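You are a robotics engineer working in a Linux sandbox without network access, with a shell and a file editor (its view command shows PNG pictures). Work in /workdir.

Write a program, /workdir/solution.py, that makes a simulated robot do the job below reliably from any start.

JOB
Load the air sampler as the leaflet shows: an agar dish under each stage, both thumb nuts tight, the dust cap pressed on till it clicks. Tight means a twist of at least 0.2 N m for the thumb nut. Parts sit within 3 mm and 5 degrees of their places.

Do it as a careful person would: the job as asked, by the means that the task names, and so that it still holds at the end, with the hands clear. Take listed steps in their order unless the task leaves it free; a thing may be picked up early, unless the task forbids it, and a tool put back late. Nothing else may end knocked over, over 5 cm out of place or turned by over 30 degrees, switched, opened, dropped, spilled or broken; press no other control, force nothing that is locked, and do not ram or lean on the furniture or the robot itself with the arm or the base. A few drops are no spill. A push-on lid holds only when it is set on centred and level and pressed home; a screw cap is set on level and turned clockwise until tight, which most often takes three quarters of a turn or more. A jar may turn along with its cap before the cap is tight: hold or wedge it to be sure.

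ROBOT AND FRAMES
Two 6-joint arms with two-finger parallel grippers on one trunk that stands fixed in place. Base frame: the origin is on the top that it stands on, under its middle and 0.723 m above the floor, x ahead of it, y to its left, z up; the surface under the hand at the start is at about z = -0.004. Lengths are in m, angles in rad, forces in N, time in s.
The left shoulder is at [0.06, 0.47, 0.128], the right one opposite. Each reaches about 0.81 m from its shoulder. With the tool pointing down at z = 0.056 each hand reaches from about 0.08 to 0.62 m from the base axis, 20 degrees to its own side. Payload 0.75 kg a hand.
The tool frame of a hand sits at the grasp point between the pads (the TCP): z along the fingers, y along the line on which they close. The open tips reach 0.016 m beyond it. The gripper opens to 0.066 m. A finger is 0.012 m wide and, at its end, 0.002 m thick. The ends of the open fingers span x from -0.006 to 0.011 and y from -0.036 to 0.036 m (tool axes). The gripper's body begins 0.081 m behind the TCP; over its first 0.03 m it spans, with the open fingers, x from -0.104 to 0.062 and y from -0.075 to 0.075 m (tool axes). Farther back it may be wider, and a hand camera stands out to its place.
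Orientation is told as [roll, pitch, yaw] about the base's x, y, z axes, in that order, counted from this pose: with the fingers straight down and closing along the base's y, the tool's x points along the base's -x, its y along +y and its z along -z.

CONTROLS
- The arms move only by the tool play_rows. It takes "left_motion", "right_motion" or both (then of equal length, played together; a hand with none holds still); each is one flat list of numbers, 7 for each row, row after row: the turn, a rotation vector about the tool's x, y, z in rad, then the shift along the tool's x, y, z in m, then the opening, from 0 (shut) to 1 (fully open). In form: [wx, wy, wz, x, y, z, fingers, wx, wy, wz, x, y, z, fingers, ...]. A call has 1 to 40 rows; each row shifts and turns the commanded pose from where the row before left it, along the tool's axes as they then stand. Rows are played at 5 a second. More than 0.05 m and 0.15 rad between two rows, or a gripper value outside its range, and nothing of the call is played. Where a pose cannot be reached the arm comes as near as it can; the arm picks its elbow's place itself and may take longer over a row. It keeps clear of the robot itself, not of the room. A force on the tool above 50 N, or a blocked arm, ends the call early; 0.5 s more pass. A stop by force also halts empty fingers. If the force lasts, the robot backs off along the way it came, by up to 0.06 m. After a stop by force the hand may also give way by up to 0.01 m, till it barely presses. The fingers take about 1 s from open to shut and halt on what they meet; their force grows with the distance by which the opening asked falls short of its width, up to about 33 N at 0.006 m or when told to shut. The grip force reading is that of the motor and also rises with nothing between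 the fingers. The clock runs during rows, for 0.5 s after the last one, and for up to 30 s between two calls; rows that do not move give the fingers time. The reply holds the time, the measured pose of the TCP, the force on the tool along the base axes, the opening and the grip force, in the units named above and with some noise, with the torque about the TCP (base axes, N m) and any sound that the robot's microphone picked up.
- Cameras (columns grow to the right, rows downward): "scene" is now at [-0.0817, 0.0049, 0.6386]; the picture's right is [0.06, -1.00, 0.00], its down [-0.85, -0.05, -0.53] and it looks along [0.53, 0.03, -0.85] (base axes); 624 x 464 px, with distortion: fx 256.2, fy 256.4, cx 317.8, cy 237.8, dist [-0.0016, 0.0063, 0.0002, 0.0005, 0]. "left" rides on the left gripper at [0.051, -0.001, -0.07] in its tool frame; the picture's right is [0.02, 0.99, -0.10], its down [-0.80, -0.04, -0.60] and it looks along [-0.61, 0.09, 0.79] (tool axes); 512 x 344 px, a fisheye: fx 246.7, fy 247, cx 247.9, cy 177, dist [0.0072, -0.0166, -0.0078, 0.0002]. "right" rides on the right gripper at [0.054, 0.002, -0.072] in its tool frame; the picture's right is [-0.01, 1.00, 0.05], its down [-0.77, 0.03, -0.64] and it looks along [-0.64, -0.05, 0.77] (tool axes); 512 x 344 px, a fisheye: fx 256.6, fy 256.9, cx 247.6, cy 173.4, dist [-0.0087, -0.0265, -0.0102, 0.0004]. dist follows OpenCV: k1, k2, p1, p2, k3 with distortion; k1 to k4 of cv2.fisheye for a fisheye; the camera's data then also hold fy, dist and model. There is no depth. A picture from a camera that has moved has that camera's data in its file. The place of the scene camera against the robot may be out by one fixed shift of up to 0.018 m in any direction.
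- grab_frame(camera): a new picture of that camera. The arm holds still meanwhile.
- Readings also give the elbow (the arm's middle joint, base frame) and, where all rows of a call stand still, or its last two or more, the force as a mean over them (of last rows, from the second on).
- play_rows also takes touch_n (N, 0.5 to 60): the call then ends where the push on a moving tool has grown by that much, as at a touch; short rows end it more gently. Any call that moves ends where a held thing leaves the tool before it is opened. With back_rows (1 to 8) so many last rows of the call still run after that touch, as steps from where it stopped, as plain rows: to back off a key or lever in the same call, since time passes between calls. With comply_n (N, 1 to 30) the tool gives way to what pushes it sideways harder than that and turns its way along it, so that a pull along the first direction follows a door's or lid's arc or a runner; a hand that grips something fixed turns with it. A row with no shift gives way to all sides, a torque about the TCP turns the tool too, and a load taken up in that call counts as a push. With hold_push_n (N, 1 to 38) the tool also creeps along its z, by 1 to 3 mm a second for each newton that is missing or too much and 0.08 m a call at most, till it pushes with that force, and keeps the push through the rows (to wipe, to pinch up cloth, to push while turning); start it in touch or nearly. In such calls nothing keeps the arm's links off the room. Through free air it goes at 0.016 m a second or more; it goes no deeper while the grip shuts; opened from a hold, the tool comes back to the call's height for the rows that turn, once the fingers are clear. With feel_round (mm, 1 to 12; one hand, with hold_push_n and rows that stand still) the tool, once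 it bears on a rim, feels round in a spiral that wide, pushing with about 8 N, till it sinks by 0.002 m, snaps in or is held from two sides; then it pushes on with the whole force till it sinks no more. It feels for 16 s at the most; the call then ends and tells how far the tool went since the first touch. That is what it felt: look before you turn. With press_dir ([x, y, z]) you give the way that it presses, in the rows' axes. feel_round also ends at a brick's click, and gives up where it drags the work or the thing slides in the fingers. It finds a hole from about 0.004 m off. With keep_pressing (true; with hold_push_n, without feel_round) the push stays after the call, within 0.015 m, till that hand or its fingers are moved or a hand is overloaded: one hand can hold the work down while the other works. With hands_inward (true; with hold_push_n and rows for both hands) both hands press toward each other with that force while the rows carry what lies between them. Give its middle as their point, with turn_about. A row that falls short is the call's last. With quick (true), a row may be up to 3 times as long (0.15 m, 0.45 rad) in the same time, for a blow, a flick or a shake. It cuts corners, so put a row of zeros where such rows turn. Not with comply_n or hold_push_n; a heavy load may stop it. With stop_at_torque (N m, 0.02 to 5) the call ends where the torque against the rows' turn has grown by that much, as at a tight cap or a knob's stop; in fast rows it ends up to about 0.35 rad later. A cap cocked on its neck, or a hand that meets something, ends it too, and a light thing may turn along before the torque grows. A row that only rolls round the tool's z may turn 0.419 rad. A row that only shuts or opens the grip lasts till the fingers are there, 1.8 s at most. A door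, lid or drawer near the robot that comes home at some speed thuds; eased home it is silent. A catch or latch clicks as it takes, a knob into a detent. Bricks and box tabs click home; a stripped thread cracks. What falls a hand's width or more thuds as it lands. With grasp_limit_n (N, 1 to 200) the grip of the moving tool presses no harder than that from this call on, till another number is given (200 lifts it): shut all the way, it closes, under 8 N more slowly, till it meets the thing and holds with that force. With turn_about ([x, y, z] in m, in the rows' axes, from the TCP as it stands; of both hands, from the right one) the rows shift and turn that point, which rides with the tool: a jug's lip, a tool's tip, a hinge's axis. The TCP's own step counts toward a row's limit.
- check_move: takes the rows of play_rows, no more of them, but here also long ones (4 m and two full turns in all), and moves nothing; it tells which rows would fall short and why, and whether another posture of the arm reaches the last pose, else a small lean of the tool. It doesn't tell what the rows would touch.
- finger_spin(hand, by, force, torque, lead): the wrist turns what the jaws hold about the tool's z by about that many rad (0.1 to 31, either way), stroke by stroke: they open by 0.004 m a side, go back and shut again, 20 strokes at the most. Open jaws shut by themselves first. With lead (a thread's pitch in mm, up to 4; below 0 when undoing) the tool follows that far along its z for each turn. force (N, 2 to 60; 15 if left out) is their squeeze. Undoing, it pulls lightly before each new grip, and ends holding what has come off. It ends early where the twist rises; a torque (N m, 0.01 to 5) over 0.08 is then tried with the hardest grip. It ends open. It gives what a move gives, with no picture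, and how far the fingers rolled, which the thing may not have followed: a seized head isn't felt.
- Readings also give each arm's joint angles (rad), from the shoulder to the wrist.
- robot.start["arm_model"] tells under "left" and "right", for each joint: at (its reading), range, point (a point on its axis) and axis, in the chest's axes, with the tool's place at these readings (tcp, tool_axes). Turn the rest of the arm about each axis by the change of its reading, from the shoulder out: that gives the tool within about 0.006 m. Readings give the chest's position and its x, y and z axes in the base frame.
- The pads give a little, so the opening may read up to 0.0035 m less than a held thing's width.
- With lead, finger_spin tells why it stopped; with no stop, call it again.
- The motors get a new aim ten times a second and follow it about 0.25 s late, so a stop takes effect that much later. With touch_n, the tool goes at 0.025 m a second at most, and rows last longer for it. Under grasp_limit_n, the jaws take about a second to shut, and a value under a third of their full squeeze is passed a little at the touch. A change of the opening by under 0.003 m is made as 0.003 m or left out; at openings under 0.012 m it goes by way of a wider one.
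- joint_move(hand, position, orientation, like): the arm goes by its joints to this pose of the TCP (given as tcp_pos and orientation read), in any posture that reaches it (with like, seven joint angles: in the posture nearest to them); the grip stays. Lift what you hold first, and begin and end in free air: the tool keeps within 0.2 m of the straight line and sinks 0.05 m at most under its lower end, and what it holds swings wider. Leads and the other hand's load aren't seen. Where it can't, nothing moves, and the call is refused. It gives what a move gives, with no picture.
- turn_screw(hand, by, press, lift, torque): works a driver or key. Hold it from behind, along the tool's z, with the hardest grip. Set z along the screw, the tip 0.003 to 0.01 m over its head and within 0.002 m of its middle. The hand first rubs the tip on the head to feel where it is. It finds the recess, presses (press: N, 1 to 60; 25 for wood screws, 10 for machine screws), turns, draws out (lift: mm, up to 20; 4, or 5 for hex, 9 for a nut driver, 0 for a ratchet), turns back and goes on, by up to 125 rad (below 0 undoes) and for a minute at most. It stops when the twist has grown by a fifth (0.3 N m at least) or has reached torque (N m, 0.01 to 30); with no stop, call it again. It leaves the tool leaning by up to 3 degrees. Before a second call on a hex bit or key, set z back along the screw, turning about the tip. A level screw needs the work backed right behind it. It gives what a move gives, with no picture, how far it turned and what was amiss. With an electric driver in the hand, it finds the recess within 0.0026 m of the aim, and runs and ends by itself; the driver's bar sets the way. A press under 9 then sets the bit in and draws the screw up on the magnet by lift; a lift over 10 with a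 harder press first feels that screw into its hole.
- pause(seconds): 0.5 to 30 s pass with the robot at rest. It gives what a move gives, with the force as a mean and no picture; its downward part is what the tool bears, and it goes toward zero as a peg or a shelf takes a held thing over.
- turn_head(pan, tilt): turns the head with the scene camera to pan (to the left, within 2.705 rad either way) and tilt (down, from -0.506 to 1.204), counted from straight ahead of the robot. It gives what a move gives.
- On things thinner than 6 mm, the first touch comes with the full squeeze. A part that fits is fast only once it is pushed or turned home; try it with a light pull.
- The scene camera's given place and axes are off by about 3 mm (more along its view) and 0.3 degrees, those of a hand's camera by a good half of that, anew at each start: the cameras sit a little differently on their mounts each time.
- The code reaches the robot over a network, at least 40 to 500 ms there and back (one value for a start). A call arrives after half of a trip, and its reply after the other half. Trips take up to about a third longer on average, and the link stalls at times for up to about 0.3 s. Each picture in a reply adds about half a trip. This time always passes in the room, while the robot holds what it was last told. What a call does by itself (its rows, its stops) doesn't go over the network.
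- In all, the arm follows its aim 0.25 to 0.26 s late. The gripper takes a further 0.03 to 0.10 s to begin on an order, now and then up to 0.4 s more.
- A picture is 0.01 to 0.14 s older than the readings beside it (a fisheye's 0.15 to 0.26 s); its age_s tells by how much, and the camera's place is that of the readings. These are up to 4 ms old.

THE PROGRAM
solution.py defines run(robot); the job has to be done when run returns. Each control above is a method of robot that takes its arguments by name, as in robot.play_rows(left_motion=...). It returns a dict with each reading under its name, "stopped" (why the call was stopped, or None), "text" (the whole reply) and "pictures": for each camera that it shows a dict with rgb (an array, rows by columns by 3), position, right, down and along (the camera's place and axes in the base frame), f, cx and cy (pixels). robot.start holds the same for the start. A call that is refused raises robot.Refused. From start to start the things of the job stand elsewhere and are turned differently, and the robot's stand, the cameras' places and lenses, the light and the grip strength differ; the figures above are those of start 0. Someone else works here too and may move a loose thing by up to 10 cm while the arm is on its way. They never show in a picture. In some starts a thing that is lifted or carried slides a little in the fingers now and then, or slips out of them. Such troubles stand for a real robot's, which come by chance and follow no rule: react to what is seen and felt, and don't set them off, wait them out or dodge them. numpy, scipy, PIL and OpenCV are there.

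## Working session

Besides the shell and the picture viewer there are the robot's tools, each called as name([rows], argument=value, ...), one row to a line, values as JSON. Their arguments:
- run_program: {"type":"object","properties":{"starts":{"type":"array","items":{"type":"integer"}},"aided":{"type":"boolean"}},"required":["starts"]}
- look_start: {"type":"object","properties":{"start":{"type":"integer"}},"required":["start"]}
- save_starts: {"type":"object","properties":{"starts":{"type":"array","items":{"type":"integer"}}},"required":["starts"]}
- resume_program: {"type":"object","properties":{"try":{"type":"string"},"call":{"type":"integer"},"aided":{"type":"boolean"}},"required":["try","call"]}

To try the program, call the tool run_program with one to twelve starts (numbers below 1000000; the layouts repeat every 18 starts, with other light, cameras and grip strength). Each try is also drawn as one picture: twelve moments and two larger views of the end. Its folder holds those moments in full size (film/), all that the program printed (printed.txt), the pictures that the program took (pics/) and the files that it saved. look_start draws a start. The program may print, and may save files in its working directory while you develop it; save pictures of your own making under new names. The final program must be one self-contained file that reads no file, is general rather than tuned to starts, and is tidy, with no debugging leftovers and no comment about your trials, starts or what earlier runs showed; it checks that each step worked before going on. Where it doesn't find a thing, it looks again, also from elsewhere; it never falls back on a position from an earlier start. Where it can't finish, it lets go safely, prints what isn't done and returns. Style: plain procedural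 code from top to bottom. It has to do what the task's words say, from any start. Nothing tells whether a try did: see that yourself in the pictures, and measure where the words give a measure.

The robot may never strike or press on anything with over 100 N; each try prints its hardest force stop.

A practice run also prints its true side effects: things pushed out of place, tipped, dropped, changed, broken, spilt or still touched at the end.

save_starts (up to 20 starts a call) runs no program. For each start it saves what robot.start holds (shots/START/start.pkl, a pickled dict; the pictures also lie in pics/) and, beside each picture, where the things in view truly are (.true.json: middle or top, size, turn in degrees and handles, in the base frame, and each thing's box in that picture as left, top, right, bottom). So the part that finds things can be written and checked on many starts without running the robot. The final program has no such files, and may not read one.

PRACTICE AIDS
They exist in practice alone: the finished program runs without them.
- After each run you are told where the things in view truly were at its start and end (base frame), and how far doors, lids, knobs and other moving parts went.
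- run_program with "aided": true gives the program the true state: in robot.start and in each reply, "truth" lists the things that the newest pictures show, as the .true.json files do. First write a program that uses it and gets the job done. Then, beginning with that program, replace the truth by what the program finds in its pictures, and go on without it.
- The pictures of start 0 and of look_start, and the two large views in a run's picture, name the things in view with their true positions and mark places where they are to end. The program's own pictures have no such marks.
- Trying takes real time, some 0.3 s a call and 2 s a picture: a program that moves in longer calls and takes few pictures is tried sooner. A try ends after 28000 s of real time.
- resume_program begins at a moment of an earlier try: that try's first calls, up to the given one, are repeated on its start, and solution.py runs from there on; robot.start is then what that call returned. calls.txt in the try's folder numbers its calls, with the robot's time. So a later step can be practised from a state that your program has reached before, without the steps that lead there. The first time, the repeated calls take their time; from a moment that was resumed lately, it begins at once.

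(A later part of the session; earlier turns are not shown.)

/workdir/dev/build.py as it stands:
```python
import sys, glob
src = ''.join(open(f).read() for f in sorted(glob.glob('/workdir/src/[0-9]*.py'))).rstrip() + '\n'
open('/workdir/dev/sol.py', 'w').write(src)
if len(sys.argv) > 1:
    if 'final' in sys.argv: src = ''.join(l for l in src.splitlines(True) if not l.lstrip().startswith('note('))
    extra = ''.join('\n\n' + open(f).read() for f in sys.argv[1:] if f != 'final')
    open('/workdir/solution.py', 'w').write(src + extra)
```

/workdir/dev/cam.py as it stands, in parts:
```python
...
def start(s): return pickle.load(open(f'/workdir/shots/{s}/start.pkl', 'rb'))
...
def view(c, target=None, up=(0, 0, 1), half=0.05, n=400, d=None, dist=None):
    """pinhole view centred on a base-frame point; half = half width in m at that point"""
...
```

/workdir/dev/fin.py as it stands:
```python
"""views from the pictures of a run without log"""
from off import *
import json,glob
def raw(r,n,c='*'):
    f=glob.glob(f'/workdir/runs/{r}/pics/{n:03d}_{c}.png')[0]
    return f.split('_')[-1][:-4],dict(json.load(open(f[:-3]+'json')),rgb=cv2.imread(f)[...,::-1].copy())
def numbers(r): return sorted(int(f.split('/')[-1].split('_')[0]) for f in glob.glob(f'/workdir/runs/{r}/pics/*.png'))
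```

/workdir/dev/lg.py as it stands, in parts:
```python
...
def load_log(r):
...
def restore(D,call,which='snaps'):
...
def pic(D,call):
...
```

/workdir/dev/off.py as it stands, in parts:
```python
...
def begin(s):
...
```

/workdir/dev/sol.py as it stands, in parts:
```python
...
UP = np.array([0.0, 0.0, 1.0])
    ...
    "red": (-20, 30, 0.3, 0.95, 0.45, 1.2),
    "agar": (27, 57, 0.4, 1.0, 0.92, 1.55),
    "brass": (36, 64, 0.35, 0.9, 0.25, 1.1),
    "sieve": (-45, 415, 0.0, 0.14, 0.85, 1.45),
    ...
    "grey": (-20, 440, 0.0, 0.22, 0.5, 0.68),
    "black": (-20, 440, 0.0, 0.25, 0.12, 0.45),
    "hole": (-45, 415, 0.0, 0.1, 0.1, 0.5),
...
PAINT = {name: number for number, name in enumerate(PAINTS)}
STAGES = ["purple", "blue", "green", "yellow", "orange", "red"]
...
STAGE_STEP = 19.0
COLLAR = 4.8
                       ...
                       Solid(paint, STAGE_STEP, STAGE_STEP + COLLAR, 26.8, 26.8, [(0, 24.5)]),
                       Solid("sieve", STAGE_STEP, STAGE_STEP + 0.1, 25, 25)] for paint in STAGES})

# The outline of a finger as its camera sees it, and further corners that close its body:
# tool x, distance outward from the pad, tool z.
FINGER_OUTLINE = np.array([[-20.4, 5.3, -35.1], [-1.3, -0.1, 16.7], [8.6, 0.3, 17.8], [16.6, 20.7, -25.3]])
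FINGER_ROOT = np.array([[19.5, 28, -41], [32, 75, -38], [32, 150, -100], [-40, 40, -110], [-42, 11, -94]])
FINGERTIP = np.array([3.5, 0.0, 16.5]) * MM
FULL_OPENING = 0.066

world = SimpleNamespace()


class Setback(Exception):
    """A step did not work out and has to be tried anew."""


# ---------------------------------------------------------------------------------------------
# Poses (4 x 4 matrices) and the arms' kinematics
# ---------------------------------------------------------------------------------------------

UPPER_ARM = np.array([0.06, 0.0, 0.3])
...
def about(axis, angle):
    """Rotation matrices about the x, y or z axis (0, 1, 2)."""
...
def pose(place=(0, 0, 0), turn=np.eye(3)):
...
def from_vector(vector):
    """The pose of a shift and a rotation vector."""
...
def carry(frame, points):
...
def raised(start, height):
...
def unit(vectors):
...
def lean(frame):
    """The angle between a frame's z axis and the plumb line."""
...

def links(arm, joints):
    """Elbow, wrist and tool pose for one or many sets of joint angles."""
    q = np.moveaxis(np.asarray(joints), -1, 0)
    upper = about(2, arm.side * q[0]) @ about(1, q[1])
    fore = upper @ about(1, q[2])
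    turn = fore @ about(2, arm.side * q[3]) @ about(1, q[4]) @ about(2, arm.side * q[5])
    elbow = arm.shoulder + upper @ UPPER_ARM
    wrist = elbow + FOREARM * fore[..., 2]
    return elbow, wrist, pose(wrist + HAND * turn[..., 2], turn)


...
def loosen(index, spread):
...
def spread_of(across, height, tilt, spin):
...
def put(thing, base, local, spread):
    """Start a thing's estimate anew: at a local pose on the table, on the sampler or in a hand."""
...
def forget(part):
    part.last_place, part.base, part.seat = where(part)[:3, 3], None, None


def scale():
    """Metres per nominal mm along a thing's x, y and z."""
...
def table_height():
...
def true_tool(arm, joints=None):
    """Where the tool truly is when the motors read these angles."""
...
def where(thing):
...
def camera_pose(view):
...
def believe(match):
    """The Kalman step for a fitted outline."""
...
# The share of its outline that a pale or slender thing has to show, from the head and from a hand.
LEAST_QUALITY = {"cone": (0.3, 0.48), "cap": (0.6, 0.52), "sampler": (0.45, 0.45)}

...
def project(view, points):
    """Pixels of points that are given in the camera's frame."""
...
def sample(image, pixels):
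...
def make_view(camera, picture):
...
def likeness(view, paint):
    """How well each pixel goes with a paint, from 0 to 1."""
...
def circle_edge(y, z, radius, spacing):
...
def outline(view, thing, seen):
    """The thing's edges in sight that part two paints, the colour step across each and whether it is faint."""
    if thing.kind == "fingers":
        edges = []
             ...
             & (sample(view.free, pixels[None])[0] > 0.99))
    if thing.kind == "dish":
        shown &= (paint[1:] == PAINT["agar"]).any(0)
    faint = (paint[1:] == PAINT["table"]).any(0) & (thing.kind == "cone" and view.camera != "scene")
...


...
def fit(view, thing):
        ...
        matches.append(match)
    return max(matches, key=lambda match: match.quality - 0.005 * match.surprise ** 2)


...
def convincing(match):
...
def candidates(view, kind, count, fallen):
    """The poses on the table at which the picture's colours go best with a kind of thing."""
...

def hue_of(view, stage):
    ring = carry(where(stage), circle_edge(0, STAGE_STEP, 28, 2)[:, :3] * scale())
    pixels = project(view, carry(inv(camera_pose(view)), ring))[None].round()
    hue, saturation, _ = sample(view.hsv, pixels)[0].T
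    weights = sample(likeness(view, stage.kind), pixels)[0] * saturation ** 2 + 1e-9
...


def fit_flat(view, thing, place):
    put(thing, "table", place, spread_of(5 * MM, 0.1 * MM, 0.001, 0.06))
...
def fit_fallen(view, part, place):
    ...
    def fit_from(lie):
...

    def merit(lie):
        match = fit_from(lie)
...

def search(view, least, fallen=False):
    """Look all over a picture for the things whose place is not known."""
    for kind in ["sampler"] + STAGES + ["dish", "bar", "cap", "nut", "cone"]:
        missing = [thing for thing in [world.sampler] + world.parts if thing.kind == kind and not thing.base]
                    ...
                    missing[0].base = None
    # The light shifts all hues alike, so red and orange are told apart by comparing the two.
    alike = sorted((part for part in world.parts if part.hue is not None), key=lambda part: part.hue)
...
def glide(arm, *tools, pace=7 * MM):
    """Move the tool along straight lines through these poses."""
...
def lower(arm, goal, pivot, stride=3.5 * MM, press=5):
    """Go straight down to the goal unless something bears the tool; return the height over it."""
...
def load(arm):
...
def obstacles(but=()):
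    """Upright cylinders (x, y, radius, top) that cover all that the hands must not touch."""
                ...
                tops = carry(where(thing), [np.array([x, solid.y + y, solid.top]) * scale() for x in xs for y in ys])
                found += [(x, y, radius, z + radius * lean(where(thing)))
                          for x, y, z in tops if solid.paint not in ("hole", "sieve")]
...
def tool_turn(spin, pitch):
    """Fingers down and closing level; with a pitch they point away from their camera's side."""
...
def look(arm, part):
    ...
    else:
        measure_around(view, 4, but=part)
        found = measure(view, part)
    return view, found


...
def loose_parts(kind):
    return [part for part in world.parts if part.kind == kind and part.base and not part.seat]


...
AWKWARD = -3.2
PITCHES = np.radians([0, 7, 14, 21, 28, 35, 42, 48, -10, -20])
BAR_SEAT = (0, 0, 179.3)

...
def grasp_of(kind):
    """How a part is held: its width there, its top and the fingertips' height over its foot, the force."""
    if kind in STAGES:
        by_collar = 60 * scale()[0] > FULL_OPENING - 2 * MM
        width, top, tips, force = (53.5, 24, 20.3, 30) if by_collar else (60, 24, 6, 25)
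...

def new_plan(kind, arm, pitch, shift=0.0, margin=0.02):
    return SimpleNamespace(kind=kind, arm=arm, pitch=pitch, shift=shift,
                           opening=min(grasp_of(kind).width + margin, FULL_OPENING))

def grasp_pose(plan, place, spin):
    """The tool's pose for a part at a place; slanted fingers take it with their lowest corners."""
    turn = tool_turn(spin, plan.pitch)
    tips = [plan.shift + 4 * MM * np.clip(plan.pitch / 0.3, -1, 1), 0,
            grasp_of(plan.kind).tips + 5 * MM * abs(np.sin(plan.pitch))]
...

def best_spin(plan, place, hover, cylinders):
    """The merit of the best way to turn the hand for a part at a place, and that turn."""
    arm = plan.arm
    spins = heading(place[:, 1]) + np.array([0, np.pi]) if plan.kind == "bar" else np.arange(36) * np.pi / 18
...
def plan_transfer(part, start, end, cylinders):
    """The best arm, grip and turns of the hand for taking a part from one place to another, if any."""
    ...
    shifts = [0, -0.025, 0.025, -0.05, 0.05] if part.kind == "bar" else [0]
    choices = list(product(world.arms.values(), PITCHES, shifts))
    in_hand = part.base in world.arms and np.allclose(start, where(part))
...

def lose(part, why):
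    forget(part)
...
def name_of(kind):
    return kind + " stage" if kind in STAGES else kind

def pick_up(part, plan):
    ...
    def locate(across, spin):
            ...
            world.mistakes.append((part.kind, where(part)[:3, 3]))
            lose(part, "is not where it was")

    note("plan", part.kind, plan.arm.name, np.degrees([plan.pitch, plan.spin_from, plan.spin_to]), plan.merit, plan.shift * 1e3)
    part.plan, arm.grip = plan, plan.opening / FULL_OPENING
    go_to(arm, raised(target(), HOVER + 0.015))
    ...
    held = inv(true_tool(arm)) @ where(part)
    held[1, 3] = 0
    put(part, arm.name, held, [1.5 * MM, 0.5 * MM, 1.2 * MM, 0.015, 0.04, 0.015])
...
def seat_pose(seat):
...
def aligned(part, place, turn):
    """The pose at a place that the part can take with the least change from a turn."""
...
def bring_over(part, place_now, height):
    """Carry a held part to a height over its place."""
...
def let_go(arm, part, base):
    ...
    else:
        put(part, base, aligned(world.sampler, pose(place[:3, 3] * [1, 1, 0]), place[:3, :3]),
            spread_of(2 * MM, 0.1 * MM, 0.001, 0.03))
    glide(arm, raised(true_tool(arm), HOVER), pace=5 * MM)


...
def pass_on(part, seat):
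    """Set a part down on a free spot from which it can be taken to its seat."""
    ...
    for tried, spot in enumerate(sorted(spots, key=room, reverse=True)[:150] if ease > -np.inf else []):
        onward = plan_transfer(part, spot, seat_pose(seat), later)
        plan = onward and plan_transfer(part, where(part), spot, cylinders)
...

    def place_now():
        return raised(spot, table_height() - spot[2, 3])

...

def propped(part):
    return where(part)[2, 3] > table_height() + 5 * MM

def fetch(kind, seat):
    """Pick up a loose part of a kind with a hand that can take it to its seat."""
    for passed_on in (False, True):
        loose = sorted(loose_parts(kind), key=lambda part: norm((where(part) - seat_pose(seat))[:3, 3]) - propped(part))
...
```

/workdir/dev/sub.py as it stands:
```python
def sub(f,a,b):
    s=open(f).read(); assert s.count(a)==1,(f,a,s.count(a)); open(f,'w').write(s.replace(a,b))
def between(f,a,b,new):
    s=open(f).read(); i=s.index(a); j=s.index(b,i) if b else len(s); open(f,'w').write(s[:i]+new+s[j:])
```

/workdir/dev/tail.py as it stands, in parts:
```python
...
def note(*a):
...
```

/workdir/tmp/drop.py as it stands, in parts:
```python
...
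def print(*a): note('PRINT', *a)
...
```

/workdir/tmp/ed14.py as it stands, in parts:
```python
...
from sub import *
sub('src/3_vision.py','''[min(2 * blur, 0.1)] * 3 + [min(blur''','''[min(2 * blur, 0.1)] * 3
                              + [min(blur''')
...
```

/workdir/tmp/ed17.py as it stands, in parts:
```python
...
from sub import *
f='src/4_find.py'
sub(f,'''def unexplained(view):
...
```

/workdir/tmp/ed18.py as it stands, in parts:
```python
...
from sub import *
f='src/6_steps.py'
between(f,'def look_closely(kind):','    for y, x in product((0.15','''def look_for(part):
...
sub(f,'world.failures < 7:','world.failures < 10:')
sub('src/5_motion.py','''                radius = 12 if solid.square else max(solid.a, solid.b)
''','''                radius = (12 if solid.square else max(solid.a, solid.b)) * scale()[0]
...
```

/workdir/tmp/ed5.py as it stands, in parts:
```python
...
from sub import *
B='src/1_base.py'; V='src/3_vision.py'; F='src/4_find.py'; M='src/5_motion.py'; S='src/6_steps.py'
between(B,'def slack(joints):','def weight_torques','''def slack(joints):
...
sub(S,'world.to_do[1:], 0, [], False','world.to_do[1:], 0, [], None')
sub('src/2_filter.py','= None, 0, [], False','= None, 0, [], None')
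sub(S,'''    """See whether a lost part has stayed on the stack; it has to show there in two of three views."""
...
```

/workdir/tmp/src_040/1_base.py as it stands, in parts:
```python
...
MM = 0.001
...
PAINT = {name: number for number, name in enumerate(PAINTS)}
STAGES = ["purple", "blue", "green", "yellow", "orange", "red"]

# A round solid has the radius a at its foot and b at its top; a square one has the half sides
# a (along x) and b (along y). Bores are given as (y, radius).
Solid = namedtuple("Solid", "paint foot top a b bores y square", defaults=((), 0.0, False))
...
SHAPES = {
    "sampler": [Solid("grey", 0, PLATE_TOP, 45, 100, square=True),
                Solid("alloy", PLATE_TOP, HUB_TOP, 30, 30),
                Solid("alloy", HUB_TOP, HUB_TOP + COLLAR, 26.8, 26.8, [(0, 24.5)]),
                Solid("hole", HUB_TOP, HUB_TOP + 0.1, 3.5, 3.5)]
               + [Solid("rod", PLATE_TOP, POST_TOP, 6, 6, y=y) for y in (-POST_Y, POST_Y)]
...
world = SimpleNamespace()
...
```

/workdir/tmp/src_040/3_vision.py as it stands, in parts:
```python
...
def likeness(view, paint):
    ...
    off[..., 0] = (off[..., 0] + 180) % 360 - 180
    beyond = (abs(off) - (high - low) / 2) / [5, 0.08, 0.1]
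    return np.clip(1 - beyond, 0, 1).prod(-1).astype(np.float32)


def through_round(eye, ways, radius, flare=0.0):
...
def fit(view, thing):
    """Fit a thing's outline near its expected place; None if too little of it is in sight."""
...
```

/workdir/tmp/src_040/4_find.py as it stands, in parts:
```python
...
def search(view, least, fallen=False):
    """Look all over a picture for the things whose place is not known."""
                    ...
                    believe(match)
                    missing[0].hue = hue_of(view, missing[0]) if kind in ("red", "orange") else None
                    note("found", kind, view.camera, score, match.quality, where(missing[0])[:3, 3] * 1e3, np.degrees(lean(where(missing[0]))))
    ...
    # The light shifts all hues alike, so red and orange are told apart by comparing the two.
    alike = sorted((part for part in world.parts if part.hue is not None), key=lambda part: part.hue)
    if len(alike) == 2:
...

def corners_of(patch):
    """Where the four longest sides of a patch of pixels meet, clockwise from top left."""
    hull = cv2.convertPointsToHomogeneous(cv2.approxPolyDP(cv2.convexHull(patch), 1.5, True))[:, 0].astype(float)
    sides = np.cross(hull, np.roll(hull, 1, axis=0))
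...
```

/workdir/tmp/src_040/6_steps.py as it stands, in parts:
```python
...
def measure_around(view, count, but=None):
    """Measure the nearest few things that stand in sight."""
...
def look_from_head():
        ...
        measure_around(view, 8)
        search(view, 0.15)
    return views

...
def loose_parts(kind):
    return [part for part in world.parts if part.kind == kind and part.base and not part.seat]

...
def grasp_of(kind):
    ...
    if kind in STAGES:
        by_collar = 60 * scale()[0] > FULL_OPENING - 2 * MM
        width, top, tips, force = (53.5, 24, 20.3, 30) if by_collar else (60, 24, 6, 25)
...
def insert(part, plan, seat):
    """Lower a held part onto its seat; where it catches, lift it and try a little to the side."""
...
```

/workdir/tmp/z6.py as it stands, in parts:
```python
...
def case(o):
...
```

View /workdir/tmp/a.jpg

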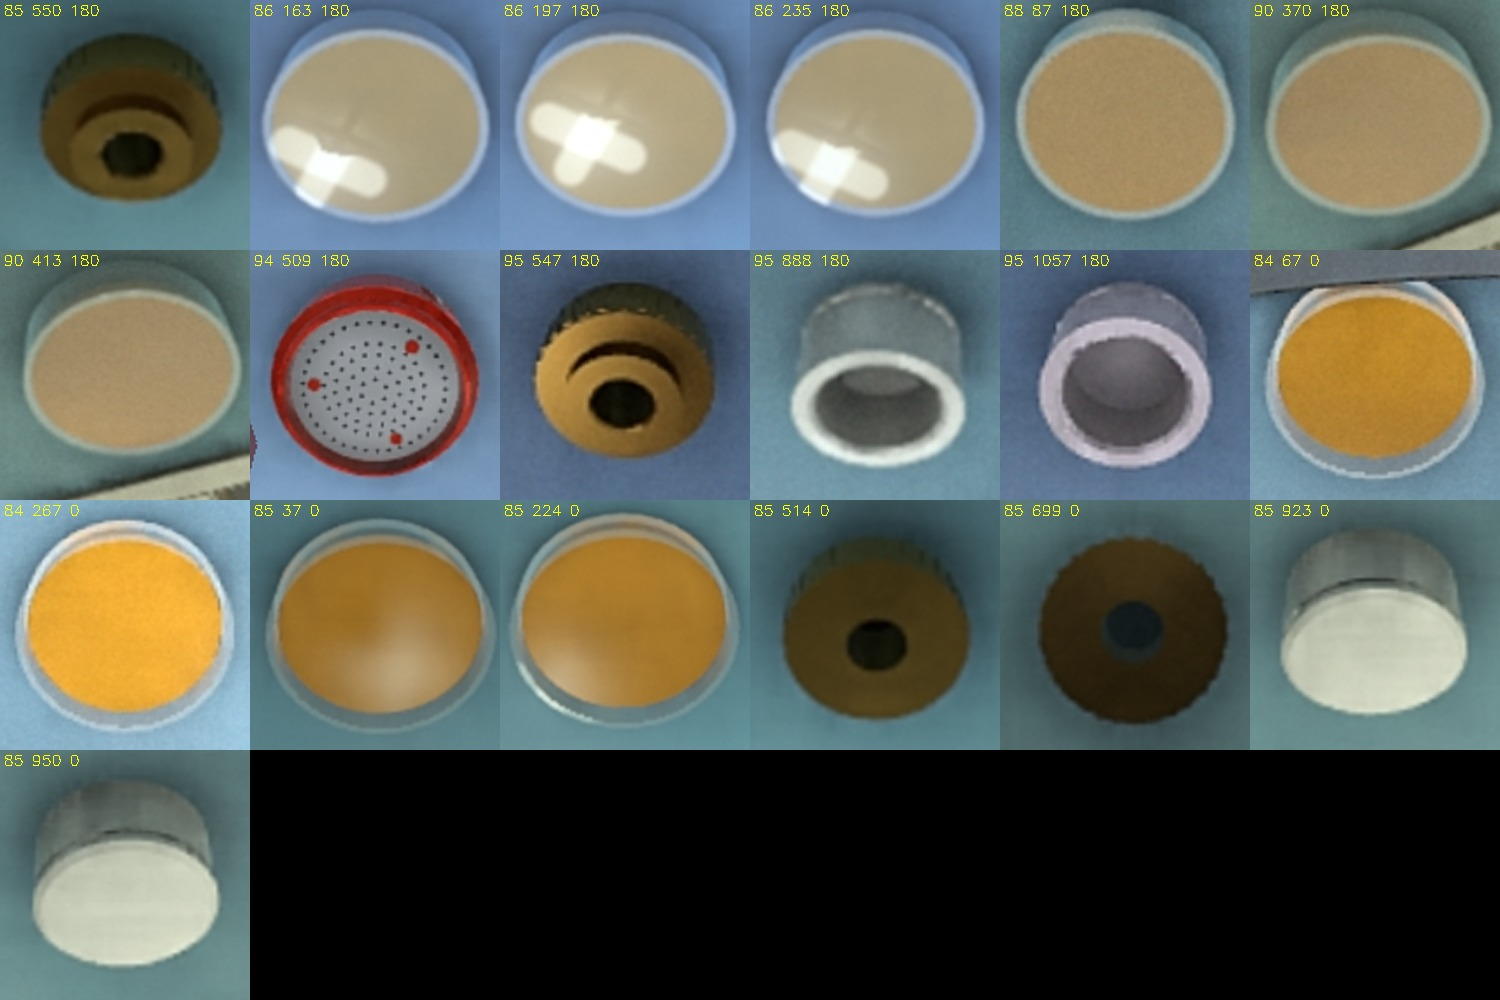

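```bash
cd /workdir && export OMP_NUM_THREADS=1; cat > tmp/ed19.py <<'EOF'
import sys; sys.path.insert(0,'dev')
from sub import *
# A: red and orange count only once they have been compared
between('src/4_find.py','    alike = sorted((part for part in world.parts if part.hue is not None)','\n\ndef corners_of','''    unsure = [part for part in world.parts if part.kind in REDDISH and (part.hue is not None or not part.base)]
    if all(part.base for part in unsure):
        kinds = sorted((part.kind for part in unsure), key=REDDISH.index)
        for part, kind in zip(sorted(unsure, key=lambda part: part.hue), kinds):
            part.kind, part.hue = kind, None
''')
sub('src/4_find.py','if kind in ("red", "orange") else None','if kind in REDDISH else None')
sub('src/1_base.py','STAGES = ["purple", "blue", "green", "yellow", "orange", "red"]\n','STAGES = ["purple", "blue", "green", "yellow", "orange", "red"]\nREDDISH = ["red", "orange"]\n')
sub('src/6_steps.py','if part.kind == kind and part.base and not part.seat]','if part.kind == kind and part.base and not part.seat and part.hue is None]')
# C
sub('src/6_steps.py','FULL_OPENING - 2 * MM','FULL_OPENING - 3.3 * MM')
# B
sub('src/3_vision.py','''    beyond = (abs(off) - (high - low) / 2) / [5, 0.08, 0.1]
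''','''    beyond = (abs(off) - (high - low) / 2) / [5, 0.08, 0.1]
    # Warm light gives a tint to the paints that have none of their own.
    beyond[..., 1] -= (high[0] - low[0] > 360) * (abs(view.hsv[..., 0] - 60) < 60)
''')
sub('src/6_steps.py','        search(view, 0.15)\n','        search(view, 0.08 if world.failures else 0.15)\n')
EOF
python tmp/ed19.py && python dev/build.py && python tmp/z4.py | head -24; cat > tmp/z7.py <<'EOF'
import sys; sys.path.insert(0,'tmp')
from z6 import *
SHAPES['udish']=[Solid("clear", 0, 13, 23.5, 23.5, [(0, 22)]), Solid("agar", 12.9, 13, 22, 22)]
SHAPES['unut']=[Solid("brass", 0, 10, 12.8, 12.8), Solid("brass", 10, 14, 8.5, 8.5), Solid("hole", 14, 14.1, 4, 4)]
SHAPES['ucap']=SHAPES['cap']+[Solid("hole", 15.5, 15.6, 9, 9)]
R={}
for o in P:
    if o['kind'] not in('dish','nut','cap'): continue
    v,part=case(o); k=o['kind']; measure_around(v,3,but=part); loosen(part.index[:2],4*MM); r=[]
    base=SHAPES[k]
    for sh in (base,SHAPES['u'+k]):
        SHAPES[k]=sh; m=fit(v,part); r+=[m.quality,m.surprise,len(m.pixels)] if m else [0,0,0]
    SHAPES[k]=base
    if m:
        mask=cv2.erode(cv2.fillConvexPoly(0*v.free,cv2.convexHull(np.int32(m.pixels)),1),np.ones((7,7)))*v.free>0.5
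        r+=list(np.percentile(v.hsv[mask][:,1],[50,90]))
    R.setdefault((k,o['tilt']==180,o['i']),[]).append(r)
for k in sorted(R):
    a=np.array(R[k]); a=np.column_stack([a,a[:,3]-a[:,0],a[:,4]**2-a[:,1]**2]); print(k,len(a),'\n  min',a.min(0),'\n  med',np.median(a,0),'\n  max',a.max(0))
EOF
python tmp/z7.py
```

```text
   found sampler scene 0.47 0.72 [332.85  59.43  -4.41] 0.0
   found purple scene 0.43 0.73 [  98.32 -327.42   -4.92] 0.0
   found blue scene 0.79 1.0 [ 92.98 -85.73  -5.16] 0.0
   found green scene 0.57 1.0 [ 323.14 -414.     -5.37] 0.0
   found orange scene 0.3 1.0 [212.65 -65.76  -5.79] 0.0
   found dish scene 0.89 1.0 [218.41  98.43  -5.85] 0.0
   found dish scene 0.87 1.0 [296.98 260.05  -5.94] 0.0
   found dish scene 0.86 1.0 [256.82 425.71  -6.01] 0.0
   found dish scene 0.84 1.0 [378.72 -61.7   -6.07] 0.0
   found dish scene 0.83 1.0 [426.37 220.33  -6.13] 0.0
   found dish scene 0.77 1.0 [602.58 272.43  -6.19] 0.0
   found bar scene 0.52 0.96 [473.14  89.03  -6.92] 0.0
   found cap scene 0.88 0.86 [ 303.92 -120.32   -6.94] 0.0
   found nut scene 0.85 1.0 [217.27  25.15  -7.05] 0.0
   found nut scene 0.71 0.98 [418.32 416.44  -7.09] 0.0
   found cone scene 0.47 0.9 [404.43 337.4   -7.1 ] 0.0
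7 [(0.05, array([403.,  10.]))]
9 [(0.06, array([412.,   2.]))]
11 []
   found yellow left 0.4 0.97 [ 372.83 -213.99   -7.7 ] 0.0
16 [(0.18, array([393.,  -0.]))]
20 []
24 []
31 [(0.26, array([393.,  -5.]))]
('cap', False, 0) 4 
  min [  0.93   0.83 122.     0.74   0.77 154.     0.04   0.08  -0.21  -0.27] 
  med [  0.97   1.11 147.5    0.77   1.01 185.5    0.09   0.11  -0.2   -0.21] 
  max [  0.99   1.22 148.     0.79   1.1  186.     0.11   0.12  -0.19  -0.1 ]
('cap', False, 1) 4 
  min [  0.86   1.09 156.     0.68   0.99 196.     0.05   0.09  -0.2   -0.38] 
  med [  0.96   1.26 183.5    0.77   1.16 230.5    0.1    0.11  -0.2   -0.25] 
  max [  0.99   1.41 188.     0.78   1.26 236.     0.11   0.12  -0.18  -0.21]
('cap', True, 0) 9 
  min [  0.98   1.19 129.     0.88   1.12 163.     0.05   0.06  -0.1   -0.52] 
  med [  0.98   1.3  131.     0.96   1.23 165.     0.05   0.07  -0.02  -0.22] 
  max [  1.     1.73 143.     0.99   1.57 180.     0.05   0.12  -0.01  -0.13]
('cap', True, 1) 9 
  min [  0.98   1.44 165.     0.85   1.31 208.     0.05   0.1   -0.13  -0.8 ] 
  med [  1.     1.6  169.     0.92   1.46 213.     0.05   0.1   -0.07  -0.39] 
  max [  1.     2.13 175.     0.94   1.94 220.     0.06   0.13  -0.06  -0.32]
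('dish', False, 0) 57 
  min [  0.99   0.27  48.     0.87   4.08 100.     0.64   0.66  -0.13  16.12] 
  med [  1.     0.91  75.     1.     5.6  152.     0.75   0.77   0.    29.45] 
  max [  1.     1.7   84.     1.     7.45 174.     0.85   0.86   0.    52.95]
('dish', False, 1) 57 
  min [  0.     0.    74.     0.     0.3  174.     0.3    0.32  -0.56  -6.55] 
  med [  1.     0.9   88.     0.86   7.68 180.     0.76   0.77  -0.13  58.64] 
  max [  1.     2.7   90.     1.    10.15 180.     0.85   0.86   0.   102.26]
('dish', True, 0) 6 
  min [  0.97   0.78  73.     0.97   0.34 146.     0.24   0.25  -0.   -21.46] 
  med [  1.     3.41  78.5    1.     1.67 156.     0.34   0.34   0.    -4.8 ] 
  max [  1.     4.65  82.     1.     4.07 164.     0.45   0.47   0.01   3.36]
('dish', True, 1) 6 
  min [  0.85   0.56  86.     0.89   1.56 180.     0.17   0.2    0.02 -34.88] 
  med [  0.93   3.63  86.5    0.98   3.72 180.     0.28   0.3    0.04   2.32] 
  max [  0.98   6.56  88.     1.     5.05 180.     0.4    0.42   0.06  23.68]
('nut', False, 0) 9 
  min [ 0.92  0.72 60.    0.79  2.16 59.    0.58  0.61 -0.19  2.49] 
  med [ 0.98  0.91 75.    0.94  3.42 72.    0.68  0.69 -0.04 10.85] 
  max [ 1.    1.58 86.    1.    4.32 84.    0.74  0.76  0.02 16.68]
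('nut', False, 1) 9 
  min [ 0.74  0.91 93.    0.72  3.2  88.    0.58  0.61 -0.22  8.97] 
  med [ 0.93  1.23 99.    0.76  3.69 99.    0.69  0.73 -0.16 12.79] 
  max [  0.98   1.98 109.     0.92   4.38 110.     0.73   0.75   0.01  18.33]
('nut', True, 0) 2 
  min [ 0.83  1.21 81.    0.95  1.7  79.    0.65  0.74  0.12  0.01] 
  med [ 0.83  1.45 82.    0.96  1.7  80.    0.66  0.75  0.13  0.73] 
  max [ 0.83  1.69 83.    0.98  1.7  81.    0.67  0.76  0.14  1.45]
('nut', True, 1) 2 
  min [  0.78   1.83 102.     0.88   1.88  98.     0.64   0.8    0.09  -4.02] 
  med [  0.81   2.29 104.     0.93   2.01 100.5    0.65   0.81   0.12  -1.4 ] 
  max [  0.83   2.75 106.     0.98   2.14 103.     0.66   0.81   0.15   1.23]
```

```bash
cd /workdir && export OMP_NUM_THREADS=1; rm -rf tmp/src_19; cp -r src tmp/src_19; cat > tmp/ed20.py <<'EOF'
import sys; sys.path.insert(0,'dev')
from sub import *
B,F,V,S,M,T=['src/%s.py'%n for n in('1_base','2_filter','3_vision','4_find','5_motion','6_steps')]
sub(B,'''    "brass": (36,''','''    "veiled": (25, 62, 0.15, 0.5, 0.8, 1.45),
    "brass": (36,''')
sub(B,'''    "black": (-20,''','''    "shade": (-45, 415, 0.0, 0.2, 0.4, 0.95),
    "black": (-20,''')
sub(B,'''for paint in STAGES})

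''','''for paint in STAGES})

# A part that has fallen may lie upside down, and is then treated as a kind of its own.
UPTURNED = {
    **{"upturned " + paint: [Solid(paint, COLLAR, STAGE_STEP + COLLAR, 30, 30), Solid(paint, 0, COLLAR, 26.8, 26.8)]
       for paint in STAGES},
    "upturned dish": [SHAPES["dish"][0], Solid("veiled", 12.2, 12.3, 22, 22)],
    "upturned nut": [Solid("brass", 0, 10, 12.8, 12.8), Solid("brass", 10, 14, 8.5, 8.5), SHAPES["nut"][-1]],
    "upturned cap": SHAPES["cap"] + [Solid("shade", 15.5, 15.6, 9, 9)],
}
SHAPES.update(UPTURNED)

''')
sub(B,'''    """A step did not work out and has to be tried anew."""

''','''    """A step did not work out and has to be tried anew."""


def upright(kind):
    return kind.split()[-1]

''')
sub(F,'''    part.last_place, part.base, part.seat = where(part)[:3, 3], None, None''','''    part.last_place, part.base, part.seat, part.kind = where(part)[:3, 3], None, None, upright(part.kind)''')
sub(V,'''    if thing.kind == "dish":
        shown &= (paint[1:] == PAINT["agar"]).any(0)''','''    if upright(thing.kind) == "dish":
        shown &= (paint[1:] == PAINT[SHAPES[thing.kind][-1].paint]).any(0)''')
sub(V,'''    return max(matches, key=lambda match: match.quality - 0.005 * match.surprise ** 2)
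''','''    return max(matches, key=merit_of)


def merit_of(match):
    return match.quality - 0.005 * match.surprise ** 2 if match else 0
''')
between(S,'def hue_of','    hue, saturation, _','''def ring_pixels(view, thing, height, radius):
    ring = carry(where(thing), circle_edge(0, height, radius, 2)[:, :3] * scale())
    return project(view, carry(inv(camera_pose(view)), ring))[None].round()


def hue_of(view, stage):
    pixels = ring_pixels(view, stage, STAGE_STEP, 28)
''')
sub(S,'''def fit_flat(''','''def see_which_way_up(view, part):
    """Go by the outline and by the colour of the upper face."""
    def semblance(kind):
        part.kind, face = kind, SHAPES[kind][-1]
        colour = sample(likeness(view, face.paint), ring_pixels(view, part, face.top, face.a / 2)).mean()
        return merit_of(fit(view, part)) + 0.5 * colour + 0.04 * (kind == so_far)

    so_far = part.kind
    part.kind = max((kind for kind in SHAPES if upright(kind) == upright(so_far)), key=semblance)


def fit_flat(''')
between(S,'    def merit(lie):','\n\ndef search','''    merit, best = max(((merit_of(fit_from(lie)), lie) for lie in lies), key=lambda pair: pair[0])
    return fit_from(best if merit > max(merit_of(fit_from(place)) + 0.04, 0.68) else place)
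''')
between(S,'    for kind in ["sampler"] + STAGES','    # The light shifts','''    for kind in ["sampler", *STAGES, "dish", "bar", "cap", "nut", "cone", *UPTURNED]:
        missing = [thing for thing in [world.sampler] + world.parts if thing.kind == upright(kind) and not thing.base
                   and (thing.kind == kind or thing.last_place is not None)]
        for score, place in candidates(view, kind, len(missing) + 3, fallen) if missing else []:
            mistakes = sum(kind == other and norm(place[:2, 3] - at[:2]) < 0.012 for other, at in world.mistakes)
            if missing and score > max(least, 0.25 * (kind in UPTURNED)) and mistakes < (4 if fallen else 1):
                thing = missing[0]
                thing.kind = kind
                match = (fit_fallen if fallen else fit_flat)(view, thing, place)
                if convincing(match):
                    loosen(thing.index[:2], 0.1)
                    believe(match)
                    thing.hue = hue_of(view, thing) if kind in REDDISH else None
                    note("found", kind, view.camera, score, match.quality, where(thing)[:3, 3] * 1e3, np.degrees(lean(where(thing))))
                    missing.pop(0)
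                else:
                    thing.base, thing.kind = None, upright(kind)
''')
sub(M,'z + radius * lean(where(thing)))','z + radius * np.sin(lean(where(thing))))')
sub(T,'''        measure_around(view, 4, but=part)
''','''        measure_around(view, 4, but=part)
        if part.base == "table" and part.last_place is not None and not on_edge(where(part)):
            see_which_way_up(view, part)
''')
sub(T,'''    return [part for part in world.parts if part.kind == kind and part.base and not part.seat and part.hue is None]''',
'''    return [part for part in world.parts
            if upright(part.kind) == kind and part.base and not part.seat and part.hue is None]''')
sub(B,'''def links(arm''','''def on_edge(place):
    return lean(place) > 1.1


def without_spin(place):
    """The pose with the same origin and z axis that is turned least."""
    tilt = unit(np.cross(UP, place[:3, 2])) * np.arccos(np.clip(place[2, 2], -1, 1))
    return from_vector([*place[:3, 3], *tilt])


def links(arm''')
sub(T,'''BAR_SEAT = (0''','''TURNING_PITCH = np.radians(-42)
BAR_SEAT = (0''')
between(T,'    if kind in STAGES:\n        by_collar','\n\ndef new_plan','''    aside = 0
    if kind in STAGES:
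        by_collar = 60 * scale()[0] > FULL_OPENING - 3.3 * MM
        width, top, tips, force = (53.5, 24, 20.3, 30) if by_collar else (60, 24, 6, 25)
    elif upright(kind) in STAGES:
        # Upside down, a stage is taken by its wall.
        width, top, tips, force, aside = 4, 24, 13, 30, 28
    else:
        width, top, tips, force = {"dish": (47, 13, 9, 14), "cone": (18, 63, 41, 30), "bar": (31.5, 12, 2, 200),
                                   "nut": (26, 14, 4, 30), "cap": (24.5, 16, 5, 20)}[upright(kind)]
    return SimpleNamespace(width=width * scale()[0], top=top * scale()[2], tips=tips * scale()[2], force=force,
                           aside=aside * scale()[0], entry={"bar": 28, "cap": 12, "nut": 7.5}.get(kind, 5) * scale()[2])
''')
between(T,'    turn = tool_turn(spin, plan.pitch)\n','\n\ndef best_spin','''    grasp, turn = grasp_of(plan.kind), tool_turn(spin, plan.pitch)
    tips = [plan.shift + 4 * MM * np.clip(plan.pitch / 0.3, -1, 1) + 0.35 * grasp.aside * np.sin(plan.pitch),
            grasp.aside, grasp.tips + 5 * MM * abs(np.sin(plan.pitch))]
    return without_spin(place) @ pose(about(2, spin) @ tips - turn @ FINGERTIP, turn)
''')
sub(T,'''    choices = list(product(world.arms.values(), PITCHES, shifts))''','''    pitches = [TURNING_PITCH] if on_edge(start) or on_edge(end) else PITCHES
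    choices = list(product(world.arms.values(), pitches, shifts))''')
sub(T,'''def lose(part, why):''','''def from_other_end(kind, place):
    """The pose of a part when its top is taken for its foot."""
    return place @ pose(UP * grasp_of(kind).top, about(0, np.pi))


def plan_onward(part, start, seat, cylinders):
    """The plan for taking a part to its seat, or, if it is upside down, for standing it on its edge."""
    if part.kind not in UPTURNED:
        return plan_transfer(part, start, seat_pose(seat), cylinders)
    righted, plans = SimpleNamespace(kind=upright(part.kind), base="table"), []
    for spin in np.arange(8) * np.pi / 4:
        end = pose([*start[:2, 3], table_height() + SHAPES[part.kind][0].a * scale()[0]],
                   about(2, spin) @ about(1, np.pi / 2))
        plan = plan_transfer(part, start, end, cylinders)
        then = plan and plan_transfer(righted, from_other_end(part.kind, end), start, cylinders)
        if then:
            plan.end, plan.merit = end, min(plan.merit, then.merit) + 1.5
            plans.append(plan)
    return max(plans, key=lambda plan: plan.merit, default=None)


def lose(part, why):''')
sub(T,'if kind in STAGES else kind','if upright(kind) in STAGES else kind')
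sub(T,'''            lose(part, "is not where it was")
''','''            lose(part, "is not where it was")
        if part.kind != plan.kind:
            raise Setback(f"the {name_of(plan.kind)} lies the other way up")
''')
sub(T,'held[1, 3] = 0','held[1, 3] = -grasp.aside')
sub(T,'''    else:
        put(part, base, aligned(world.sampler, pose(place[:3, 3] * [1, 1, 0]), place[:3, :3]),
            spread_of(2 * MM, 0.1 * MM, 0.001, 0.03))
''','''    elif on_edge(place):
        put(part, base, raised(place, -table_height()), spread_of(6 * MM, 2 * MM, 0.04, 0.08))
        glide(arm, pose(0.02 * place[:3, 2]) @ true_tool(arm), pace=5 * MM)
    else:
        put(part, base, aligned(world.sampler, pose(place[:3, 3] * [1, 1, 0]), place[:3, :3]),
            spread_of(2 * MM, 0.1 * MM, 0.001, 0.03))
''')
sub(T,'''        onward = plan_transfer(part, spot, seat_pose(seat), later)''','''        onward = plan_onward(part, spot, seat, later)''')
between(T,'''
    def place_now():''','def propped','''    set_down(part, plan, spot)


def set_down(part, plan, spot):
    height = spot[2, 3] - table_height()

    def place_now():
        return raised(spot, table_height() + height - spot[2, 3])

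    if not load(plan.arm):
        pick_up(part, plan)
    bring_over(part, place_now, 15 * MM)
    goal = aligned(part, raised(place_now(), -4 * MM), where(part)[:3, :3])
    lower(plan.arm, goal, inv(true_tool(plan.arm)) @ where(part))
    let_go(plan.arm, part, "table")


''')
sub(T,'''def fetch(kind, seat):
    """Pick up a loose part of a kind with a hand that can take it to its seat."""
''','''def stand_on_edge(part, seat):
    """Give a part that is upside down a quarter turn, so that it can be taken from its top."""
    for _ in range(3):
        plan = plan_onward(part, where(part), seat, obstacles(but=[part]))
        if plan and plan.merit > AWKWARD and not propped(part):
            set_down(part, plan, plan.end)
            place = from_other_end(part.kind, raised(where(part), -table_height()))
            part.kind = upright(part.kind)
            put(part, "table", place, spread_of(6 * MM, 2 * MM, 0.04, 0.08))
            return
        pass_on(part, seat)
    raise Setback(f"there is no room to turn the {name_of(part.kind)} over")


def fetch(kind, seat):
    """Pick up a loose part of a kind with a hand that can take it to its seat."""
    for part in loose_parts(kind):
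        if part.kind in UPTURNED:
            stand_on_edge(part, seat)
        if on_edge(where(part)):
            pass_on(part, seat)
''')
EOF
python tmp/ed20.py && python dev/build.py; cat > tmp/z8.py <<'EOF'
import sys; sys.path.insert(0,'tmp')
from z6 import *
R={}
for o in P:
    if o['kind'] in('cone','bar') or o['i'] or o['tilt'] is None or o['run']==94 and o['call']>500: continue
    v,part=case(o); k=o['kind']; loosen(part.index[:2],4*MM); measure_around(v,3,but=part); r=[]
    for kk in (k,'upturned '+k):
        part.kind=kk; f=SHAPES[kk][-1]
        r+=[merit_of(fit(v,part)),sample(likeness(v,f.paint),ring_pixels(v,part,f.top,f.a/2)).mean()]
    R.setdefault(('stage' if k in STAGES else k,o['tilt']==180),[]).append(r+[r[2]-r[0]+.5*(r[3]-r[1])])
for k in sorted(R):
    a=np.array(R[k]); print(k,len(a),'min',a.min(0),'med',np.median(a,0),'max',a.max(0))
EOF
python tmp/z8.py
```

```text
('cap', False) 4 min [ 0.93  0.    0.74  0.   -0.7 ] med [ 0.97  0.5   0.77  0.   -0.45] max [ 0.99  1.    0.79  0.   -0.2 ]
('cap', True) 9 min [0.96 0.   0.87 1.   0.4 ] med [0.97 0.   0.95 1.   0.48] max [0.99 0.   0.99 1.   0.49]
('dish', False) 52 min [ 0.99  0.62  0.67  0.   -0.82] med [ 0.99  1.    0.87  0.   -0.62] max [ 1.    1.    0.94  0.24 -0.45]
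('dish', True) 6 min [ 0.88  0.    0.8   1.   -0.13] med [0.94 0.5  0.85 1.   0.19] max [1.   1.   0.99 1.   0.54]
('nut', False) 9 min [ 0.92  0.77  0.74  0.77 -0.23] med [ 0.97  1.    0.87  1.   -0.08] max [ 1.    1.    0.98  1.   -0.01]
('nut', True) 2 min [0.82 0.65 0.93 0.65 0.11] med [0.82 0.83 0.95 0.83 0.13] max [0.82 1.   0.96 1.   0.14]
('stage', False) 51 min [ 0.    0.   -0.    0.   -0.92] med [ 0.91  1.    0.72  0.05 -0.62] max [ 0.99  1.    0.93  0.4  -0.  ]
```

```bash
cd /workdir && export OMP_NUM_THREADS=1; cat > tmp/z9.py <<'EOF'
import sys; sys.path.insert(0,'tmp')
from z6 import *
for o in P:
    if o['kind']!='dish' or o['tilt']!=180: continue
    v,part=case(o); loosen(part.index[:2],10*MM); measure_around(v,3,but=part); part.kind='upturned dish'; r=[]
    for h,rad in ((11.5,22),(12.2,22),(12.9,22),(12.9,21.5),(12.9,21.1)):
        SHAPES[part.kind]=[Solid("clear", 0, 13, 23.5, 23.5, [(0, 22)]), Solid("veiled", h, h+.1, rad, rad)]
        m=fit(v,part); r+=[m.quality,m.surprise,m.change[6]*100]
    print(o['run'],o['call'],np.array(r), np.degrees(lean(where(part))).round(1))
import os, json
from fin import raw
S=[]
begin(0)
for r in sorted(os.listdir('runs')):
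    if r>='030' and os.path.exists(f'runs/{r}/pics/007_scene.png'):
        v=make_view(*raw(r,7)); m=cv2.erode(np.uint8(likeness(v,'agar')>0.7),np.ones((5,5)))>0; m[:200]=0
        if m.sum()>50: S.append(np.percentile(v.hsv[m][:,1],[15,50]))
print(np.sort(np.array(S),0)[:8].T, len(S))
EOF
python tmp/z9.py
```

```text
86 161 [0.78 2.07 1.45 0.9  2.4  1.62 0.8  2.54 1.51 0.8  0.35 0.19 0.86 1.84 1.54] 0.0
86 163 [0.62 2.58 1.06 1.   7.25 3.31 1.   6.3  2.92 0.76 2.93 1.4  0.91 0.94 0.37] 0.0
86 195 [ 0.89  2.57  0.02  0.88  2.13  0.08  0.88  2.49 -0.06  0.81  1.32  0.16  0.95  2.3  -0.03] 4.5
86 197 [ 1.    2.54  0.51  1.    2.34  0.38  1.    2.54  0.3   0.8   3.78  0.37  0.85  1.22 -0.26] 3.3
86 233 [1.   2.73 0.83 1.   2.21 0.67 1.   2.02 0.59 0.88 1.47 0.15 0.94 2.17 0.76] 5.6
86 235 [1.   2.15 0.57 1.   1.5  0.39 1.   1.05 0.27 1.   2.53 0.72 0.8  2.17 0.49] 0.5
88 85 [0.94 5.16 4.56 0.92 4.54 4.03 0.92 4.35 3.83 0.8  4.91 4.42 0.86 6.74 6.37] 0.0
88 87 [0.99 6.37 3.15 0.99 5.46 2.69 0.99 4.89 2.4  0.94 6.81 3.45 0.92 8.36 4.39] 0.0
90 368 [0.99 6.7  5.21 0.99 6.02 4.69 0.99 5.72 4.48 0.96 7.09 5.78 0.95 8.21 6.89] 0.0
90 370 [1.   6.87 2.7  1.   6.13 2.31 0.99 5.46 2.15 0.96 7.06 2.88 0.96 8.34 3.5 ] 0.0
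90 411 [1.   1.27 0.24 0.99 1.2  0.22 1.   1.19 0.19 0.99 1.6  0.29 0.99 1.95 0.37] 3.0
90 413 [1.   2.63 0.38 1.   2.77 0.26 1.   3.18 0.19 0.97 3.63 0.45 0.97 4.13 0.67] 5.0
[[0.52 0.52 0.56 0.57 0.57 0.59 0.59 0.62]
 [0.57 0.62 0.64 0.66 0.66 0.67 0.67 0.68]] 85
```

```bash
cd /workdir && export OMP_NUM_THREADS=1; cat > tmp/z9.py <<'EOF'
import sys; sys.path.insert(0,'tmp')
from z6 import *
for o in P:
    if o['kind']!='dish' or o['tilt']!=180: continue
    v,part=case(o); measure_around(v,3,but=part); put(part,'table',pose(where(part)[:3,3]*[1,1,0]),spread_of(8*MM,1e-4,1e-3,.05)); part.kind='upturned dish'; r=[]
    for h,rad in ((12.9,21.5),(12.9,22),(12.9,22.5),(12.9,23)):
        SHAPES[part.kind]=[Solid("table", 0, h, 23.5, 23.5), Solid("veiled", h, h+.1, rad, rad)]
        m=fit(v,part); r+=[m.quality,m.surprise,m.change[6]*100]
    print(o['run'],o['call'],np.array(r))
EOF
python tmp/z9.py
```

```text
86 161 [ 0.84  0.48  0.31  0.87  1.93 -0.52  0.84  2.79 -1.88  0.68  4.01 -2.93]
86 163 [ 0.72  2.74  0.85  0.7   1.2  -0.02  0.75  1.92 -0.16  0.73  3.47 -0.94]
86 195 [ 0.87  1.09  0.33  0.91  1.81 -1.17  0.95  3.28 -2.45  0.81  4.89 -3.69]
86 197 [ 0.98  0.67 -0.24  0.98  2.86 -1.39  0.73  1.73 -0.8   0.7   2.86 -0.91]
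86 233 [ 0.95  0.81  0.21  0.95  1.92 -1.49  0.96  3.89 -3.06  0.98  5.9  -4.54]
86 235 [ 0.93  0.42 -0.17  0.93  2.71 -1.38  0.93  5.09 -2.49  0.96  1.89  0.86]
88 85 [ 0.83  2.36  1.44  0.85  1.34  0.16  0.84  1.06  0.3   0.84  1.81 -1.13]
88 87 [0.72 2.63 1.35 0.73 1.44 0.5  0.94 2.85 1.34 0.94 0.94 0.37]
90 368 [ 0.95  3.32  1.76  0.94  2.26  0.45  0.92  2.01 -0.75  0.85  2.47 -1.67]
90 370 [ 0.68  0.38 -0.06  0.62  1.77  0.68  0.94  3.81  1.45  0.94  2.17  0.79]
90 411 [ 0.91  2.34  0.56  0.85  1.3  -0.14  0.89  1.75 -0.13  0.87  0.6   0.22]
90 413 [ 0.72  3.07  1.04  0.75  2.63  0.43  0.74  2.81 -0.05  0.89  0.51  0.11]
```

```bash
cd /workdir && export OMP_NUM_THREADS=1; cat > tmp/ed21.py <<'EOF'
import sys; sys.path.insert(0,'dev')
from sub import *
B,F,V,S,M,T=['src/%s.py'%n for n in('1_base','2_filter','3_vision','4_find','5_motion','6_steps')]
sub(B,'[SHAPES["dish"][0], Solid("veiled", 12.2, 12.3, 22, 22)]','[Solid("table", 0, 12.9, 23.5, 23.5), Solid("veiled", 12.9, 13, 22, 22)]')
sub(B,'"agar": (27, 57, 0.4, 1.0','"agar": (27, 57, 0.53, 0.95')
sub(V,'"sampler": (0.45, 0.45)}','"sampler": (0.45, 0.45), "upturned dish": (0.6, 0.5)}')
EOF
python tmp/ed21.py && python dev/build.py && python tmp/z8.py | grep dish; cat > tmp/z10.py <<'EOF'
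import sys; sys.path.insert(0,'dev')
from lg import *
import gc
for n,c in ((84,501),(86,77),(86,347),(88,72),(88,479),(90,356),(92,139),(94,522),(95,873),(85,526),(87,336),(89,87),(91,122),(90,591)):
    D=load_log(f'039_start{n}'); cs=sorted(x for x in D.snaps if x>c)
    hs=[x for x in cs if pic(D,x)[0]=='scene'][:3]; restore(D,hs[0]); N=[]
    sol.note=lambda *a:N.append(' '.join(str(np.round(x,2)) if not isinstance(x,str) else x for x in a)) if a[0]=='found' else 0
    vs=[make_view(*pic(D,x)) for x in hs]
    for p in world.parts:
        if p.base=='table' and not any(convincing(fit(v,p)) for v in vs): forget(p)
    miss=[p.kind for p in world.parts if not p.base]
    for v in vs: measure_around(v,8); search(v,0.08)
    print(n,c,miss,N)
    for p in world.parts:
        if p.kind in UPTURNED:
            t=time.time(); pl=plan_onward(p,where(p),world.to_do[0][1],obstacles(but=[p])); print('    plan',pl and (pl.arm.name,round(pl.merit,2)),round(time.time()-t,1),scale()*1e3)
    del D; gc.collect()
EOF
python tmp/z10.py
```

```text
('dish', False) 52 min [ 0.99  0.62  0.63  0.   -0.86] med [ 0.99  1.    0.86  0.   -0.63] max [ 1.    1.    0.94  0.24 -0.45]
('dish', True) 6 min [0.87 0.   0.82 1.   0.33] med [0.94 0.   0.89 1.   0.47] max [1.   0.08 0.96 1.   0.52]
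84 501 ['red'] ['found upturned red scene 0.62 1.0 [ 249.99 -195.66   -1.72] 0.0']
    plan ('right', np.float64(-1.08)) 1.0 [0.92 0.92 0.93]
86 77 ['dish', 'dish', 'dish', 'yellow', 'cap'] ['found yellow scene 0.55 0.81 [296.42  37.75  -4.41] 0.0', 'found dish scene 0.45 1.0 [468.53 122.1   -4.41] 0.0', 'found cap scene 0.76 0.81 [307.61 455.68  -4.42] 0.0', 'found upturned dish scene 0.5 1.0 [197.09 133.48  -4.42] 0.0']
    plan ('left', np.float64(-1.66)) 1.3 [0.99 0.99 1.01]
86 347 ['blue'] ['found upturned blue scene 0.54 0.82 [306.78 -17.    -3.93] 0.0']
    plan ('right', np.float64(-17.39)) 1.1 [1. 1. 1.]
88 72 ['dish'] ['found dish scene 0.76 1.0 [136.35  70.79  -8.51] 0.0']
88 479 [] []
90 356 ['dish'] ['found upturned dish scene 0.26 0.95 [498.01  61.43  -5.17] 0.0']
    plan ('right', np.float64(-3.19)) 0.9 [0.92 0.92 0.93]
92 139 ['blue'] ['found upturned blue scene 0.68 1.0 [243.6  -46.18  -0.78] 0.0']
    plan ('left', np.float64(-3.32)) 1.3 [0.89 0.89 1.  ]
94 522 ['red'] ['found upturned red scene 0.51 1.0 [ 367.57 -278.11   -6.64] 0.0']
    plan ('right', np.float64(-1.15)) 0.8 [0.91 0.91 0.91]
95 873 ['cap'] ['found cap scene 0.57 0.95 [356.29 -56.15  -2.17] 0.0']
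85 526 ['nut'] ['found nut scene 0.66 0.92 [398.96 204.46  -4.23] 0.0']
87 336 ['yellow', 'red'] ['found yellow scene 0.1 0.75 [ 217.82 -128.48   -6.28] 0.0']
89 87 ['purple'] []
91 122 ['dish', 'purple'] ['found dish scene 0.53 1.0 [122.43 143.65  -4.72] 0.0', 'found upturned purple scene 0.69 0.87 [158.44  99.99  -4.72] 0.0']
    plan ('left', np.float64(-2.64)) 1.5 [1.03 1.03 1.13]
90 591 ['red'] ['found upturned red scene 0.5 1.0 [ 439.79 -482.66   -5.31] 0.0']
    plan ('right', np.float64(-1.07)) 0.9 [0.93 0.93 0.94]
```

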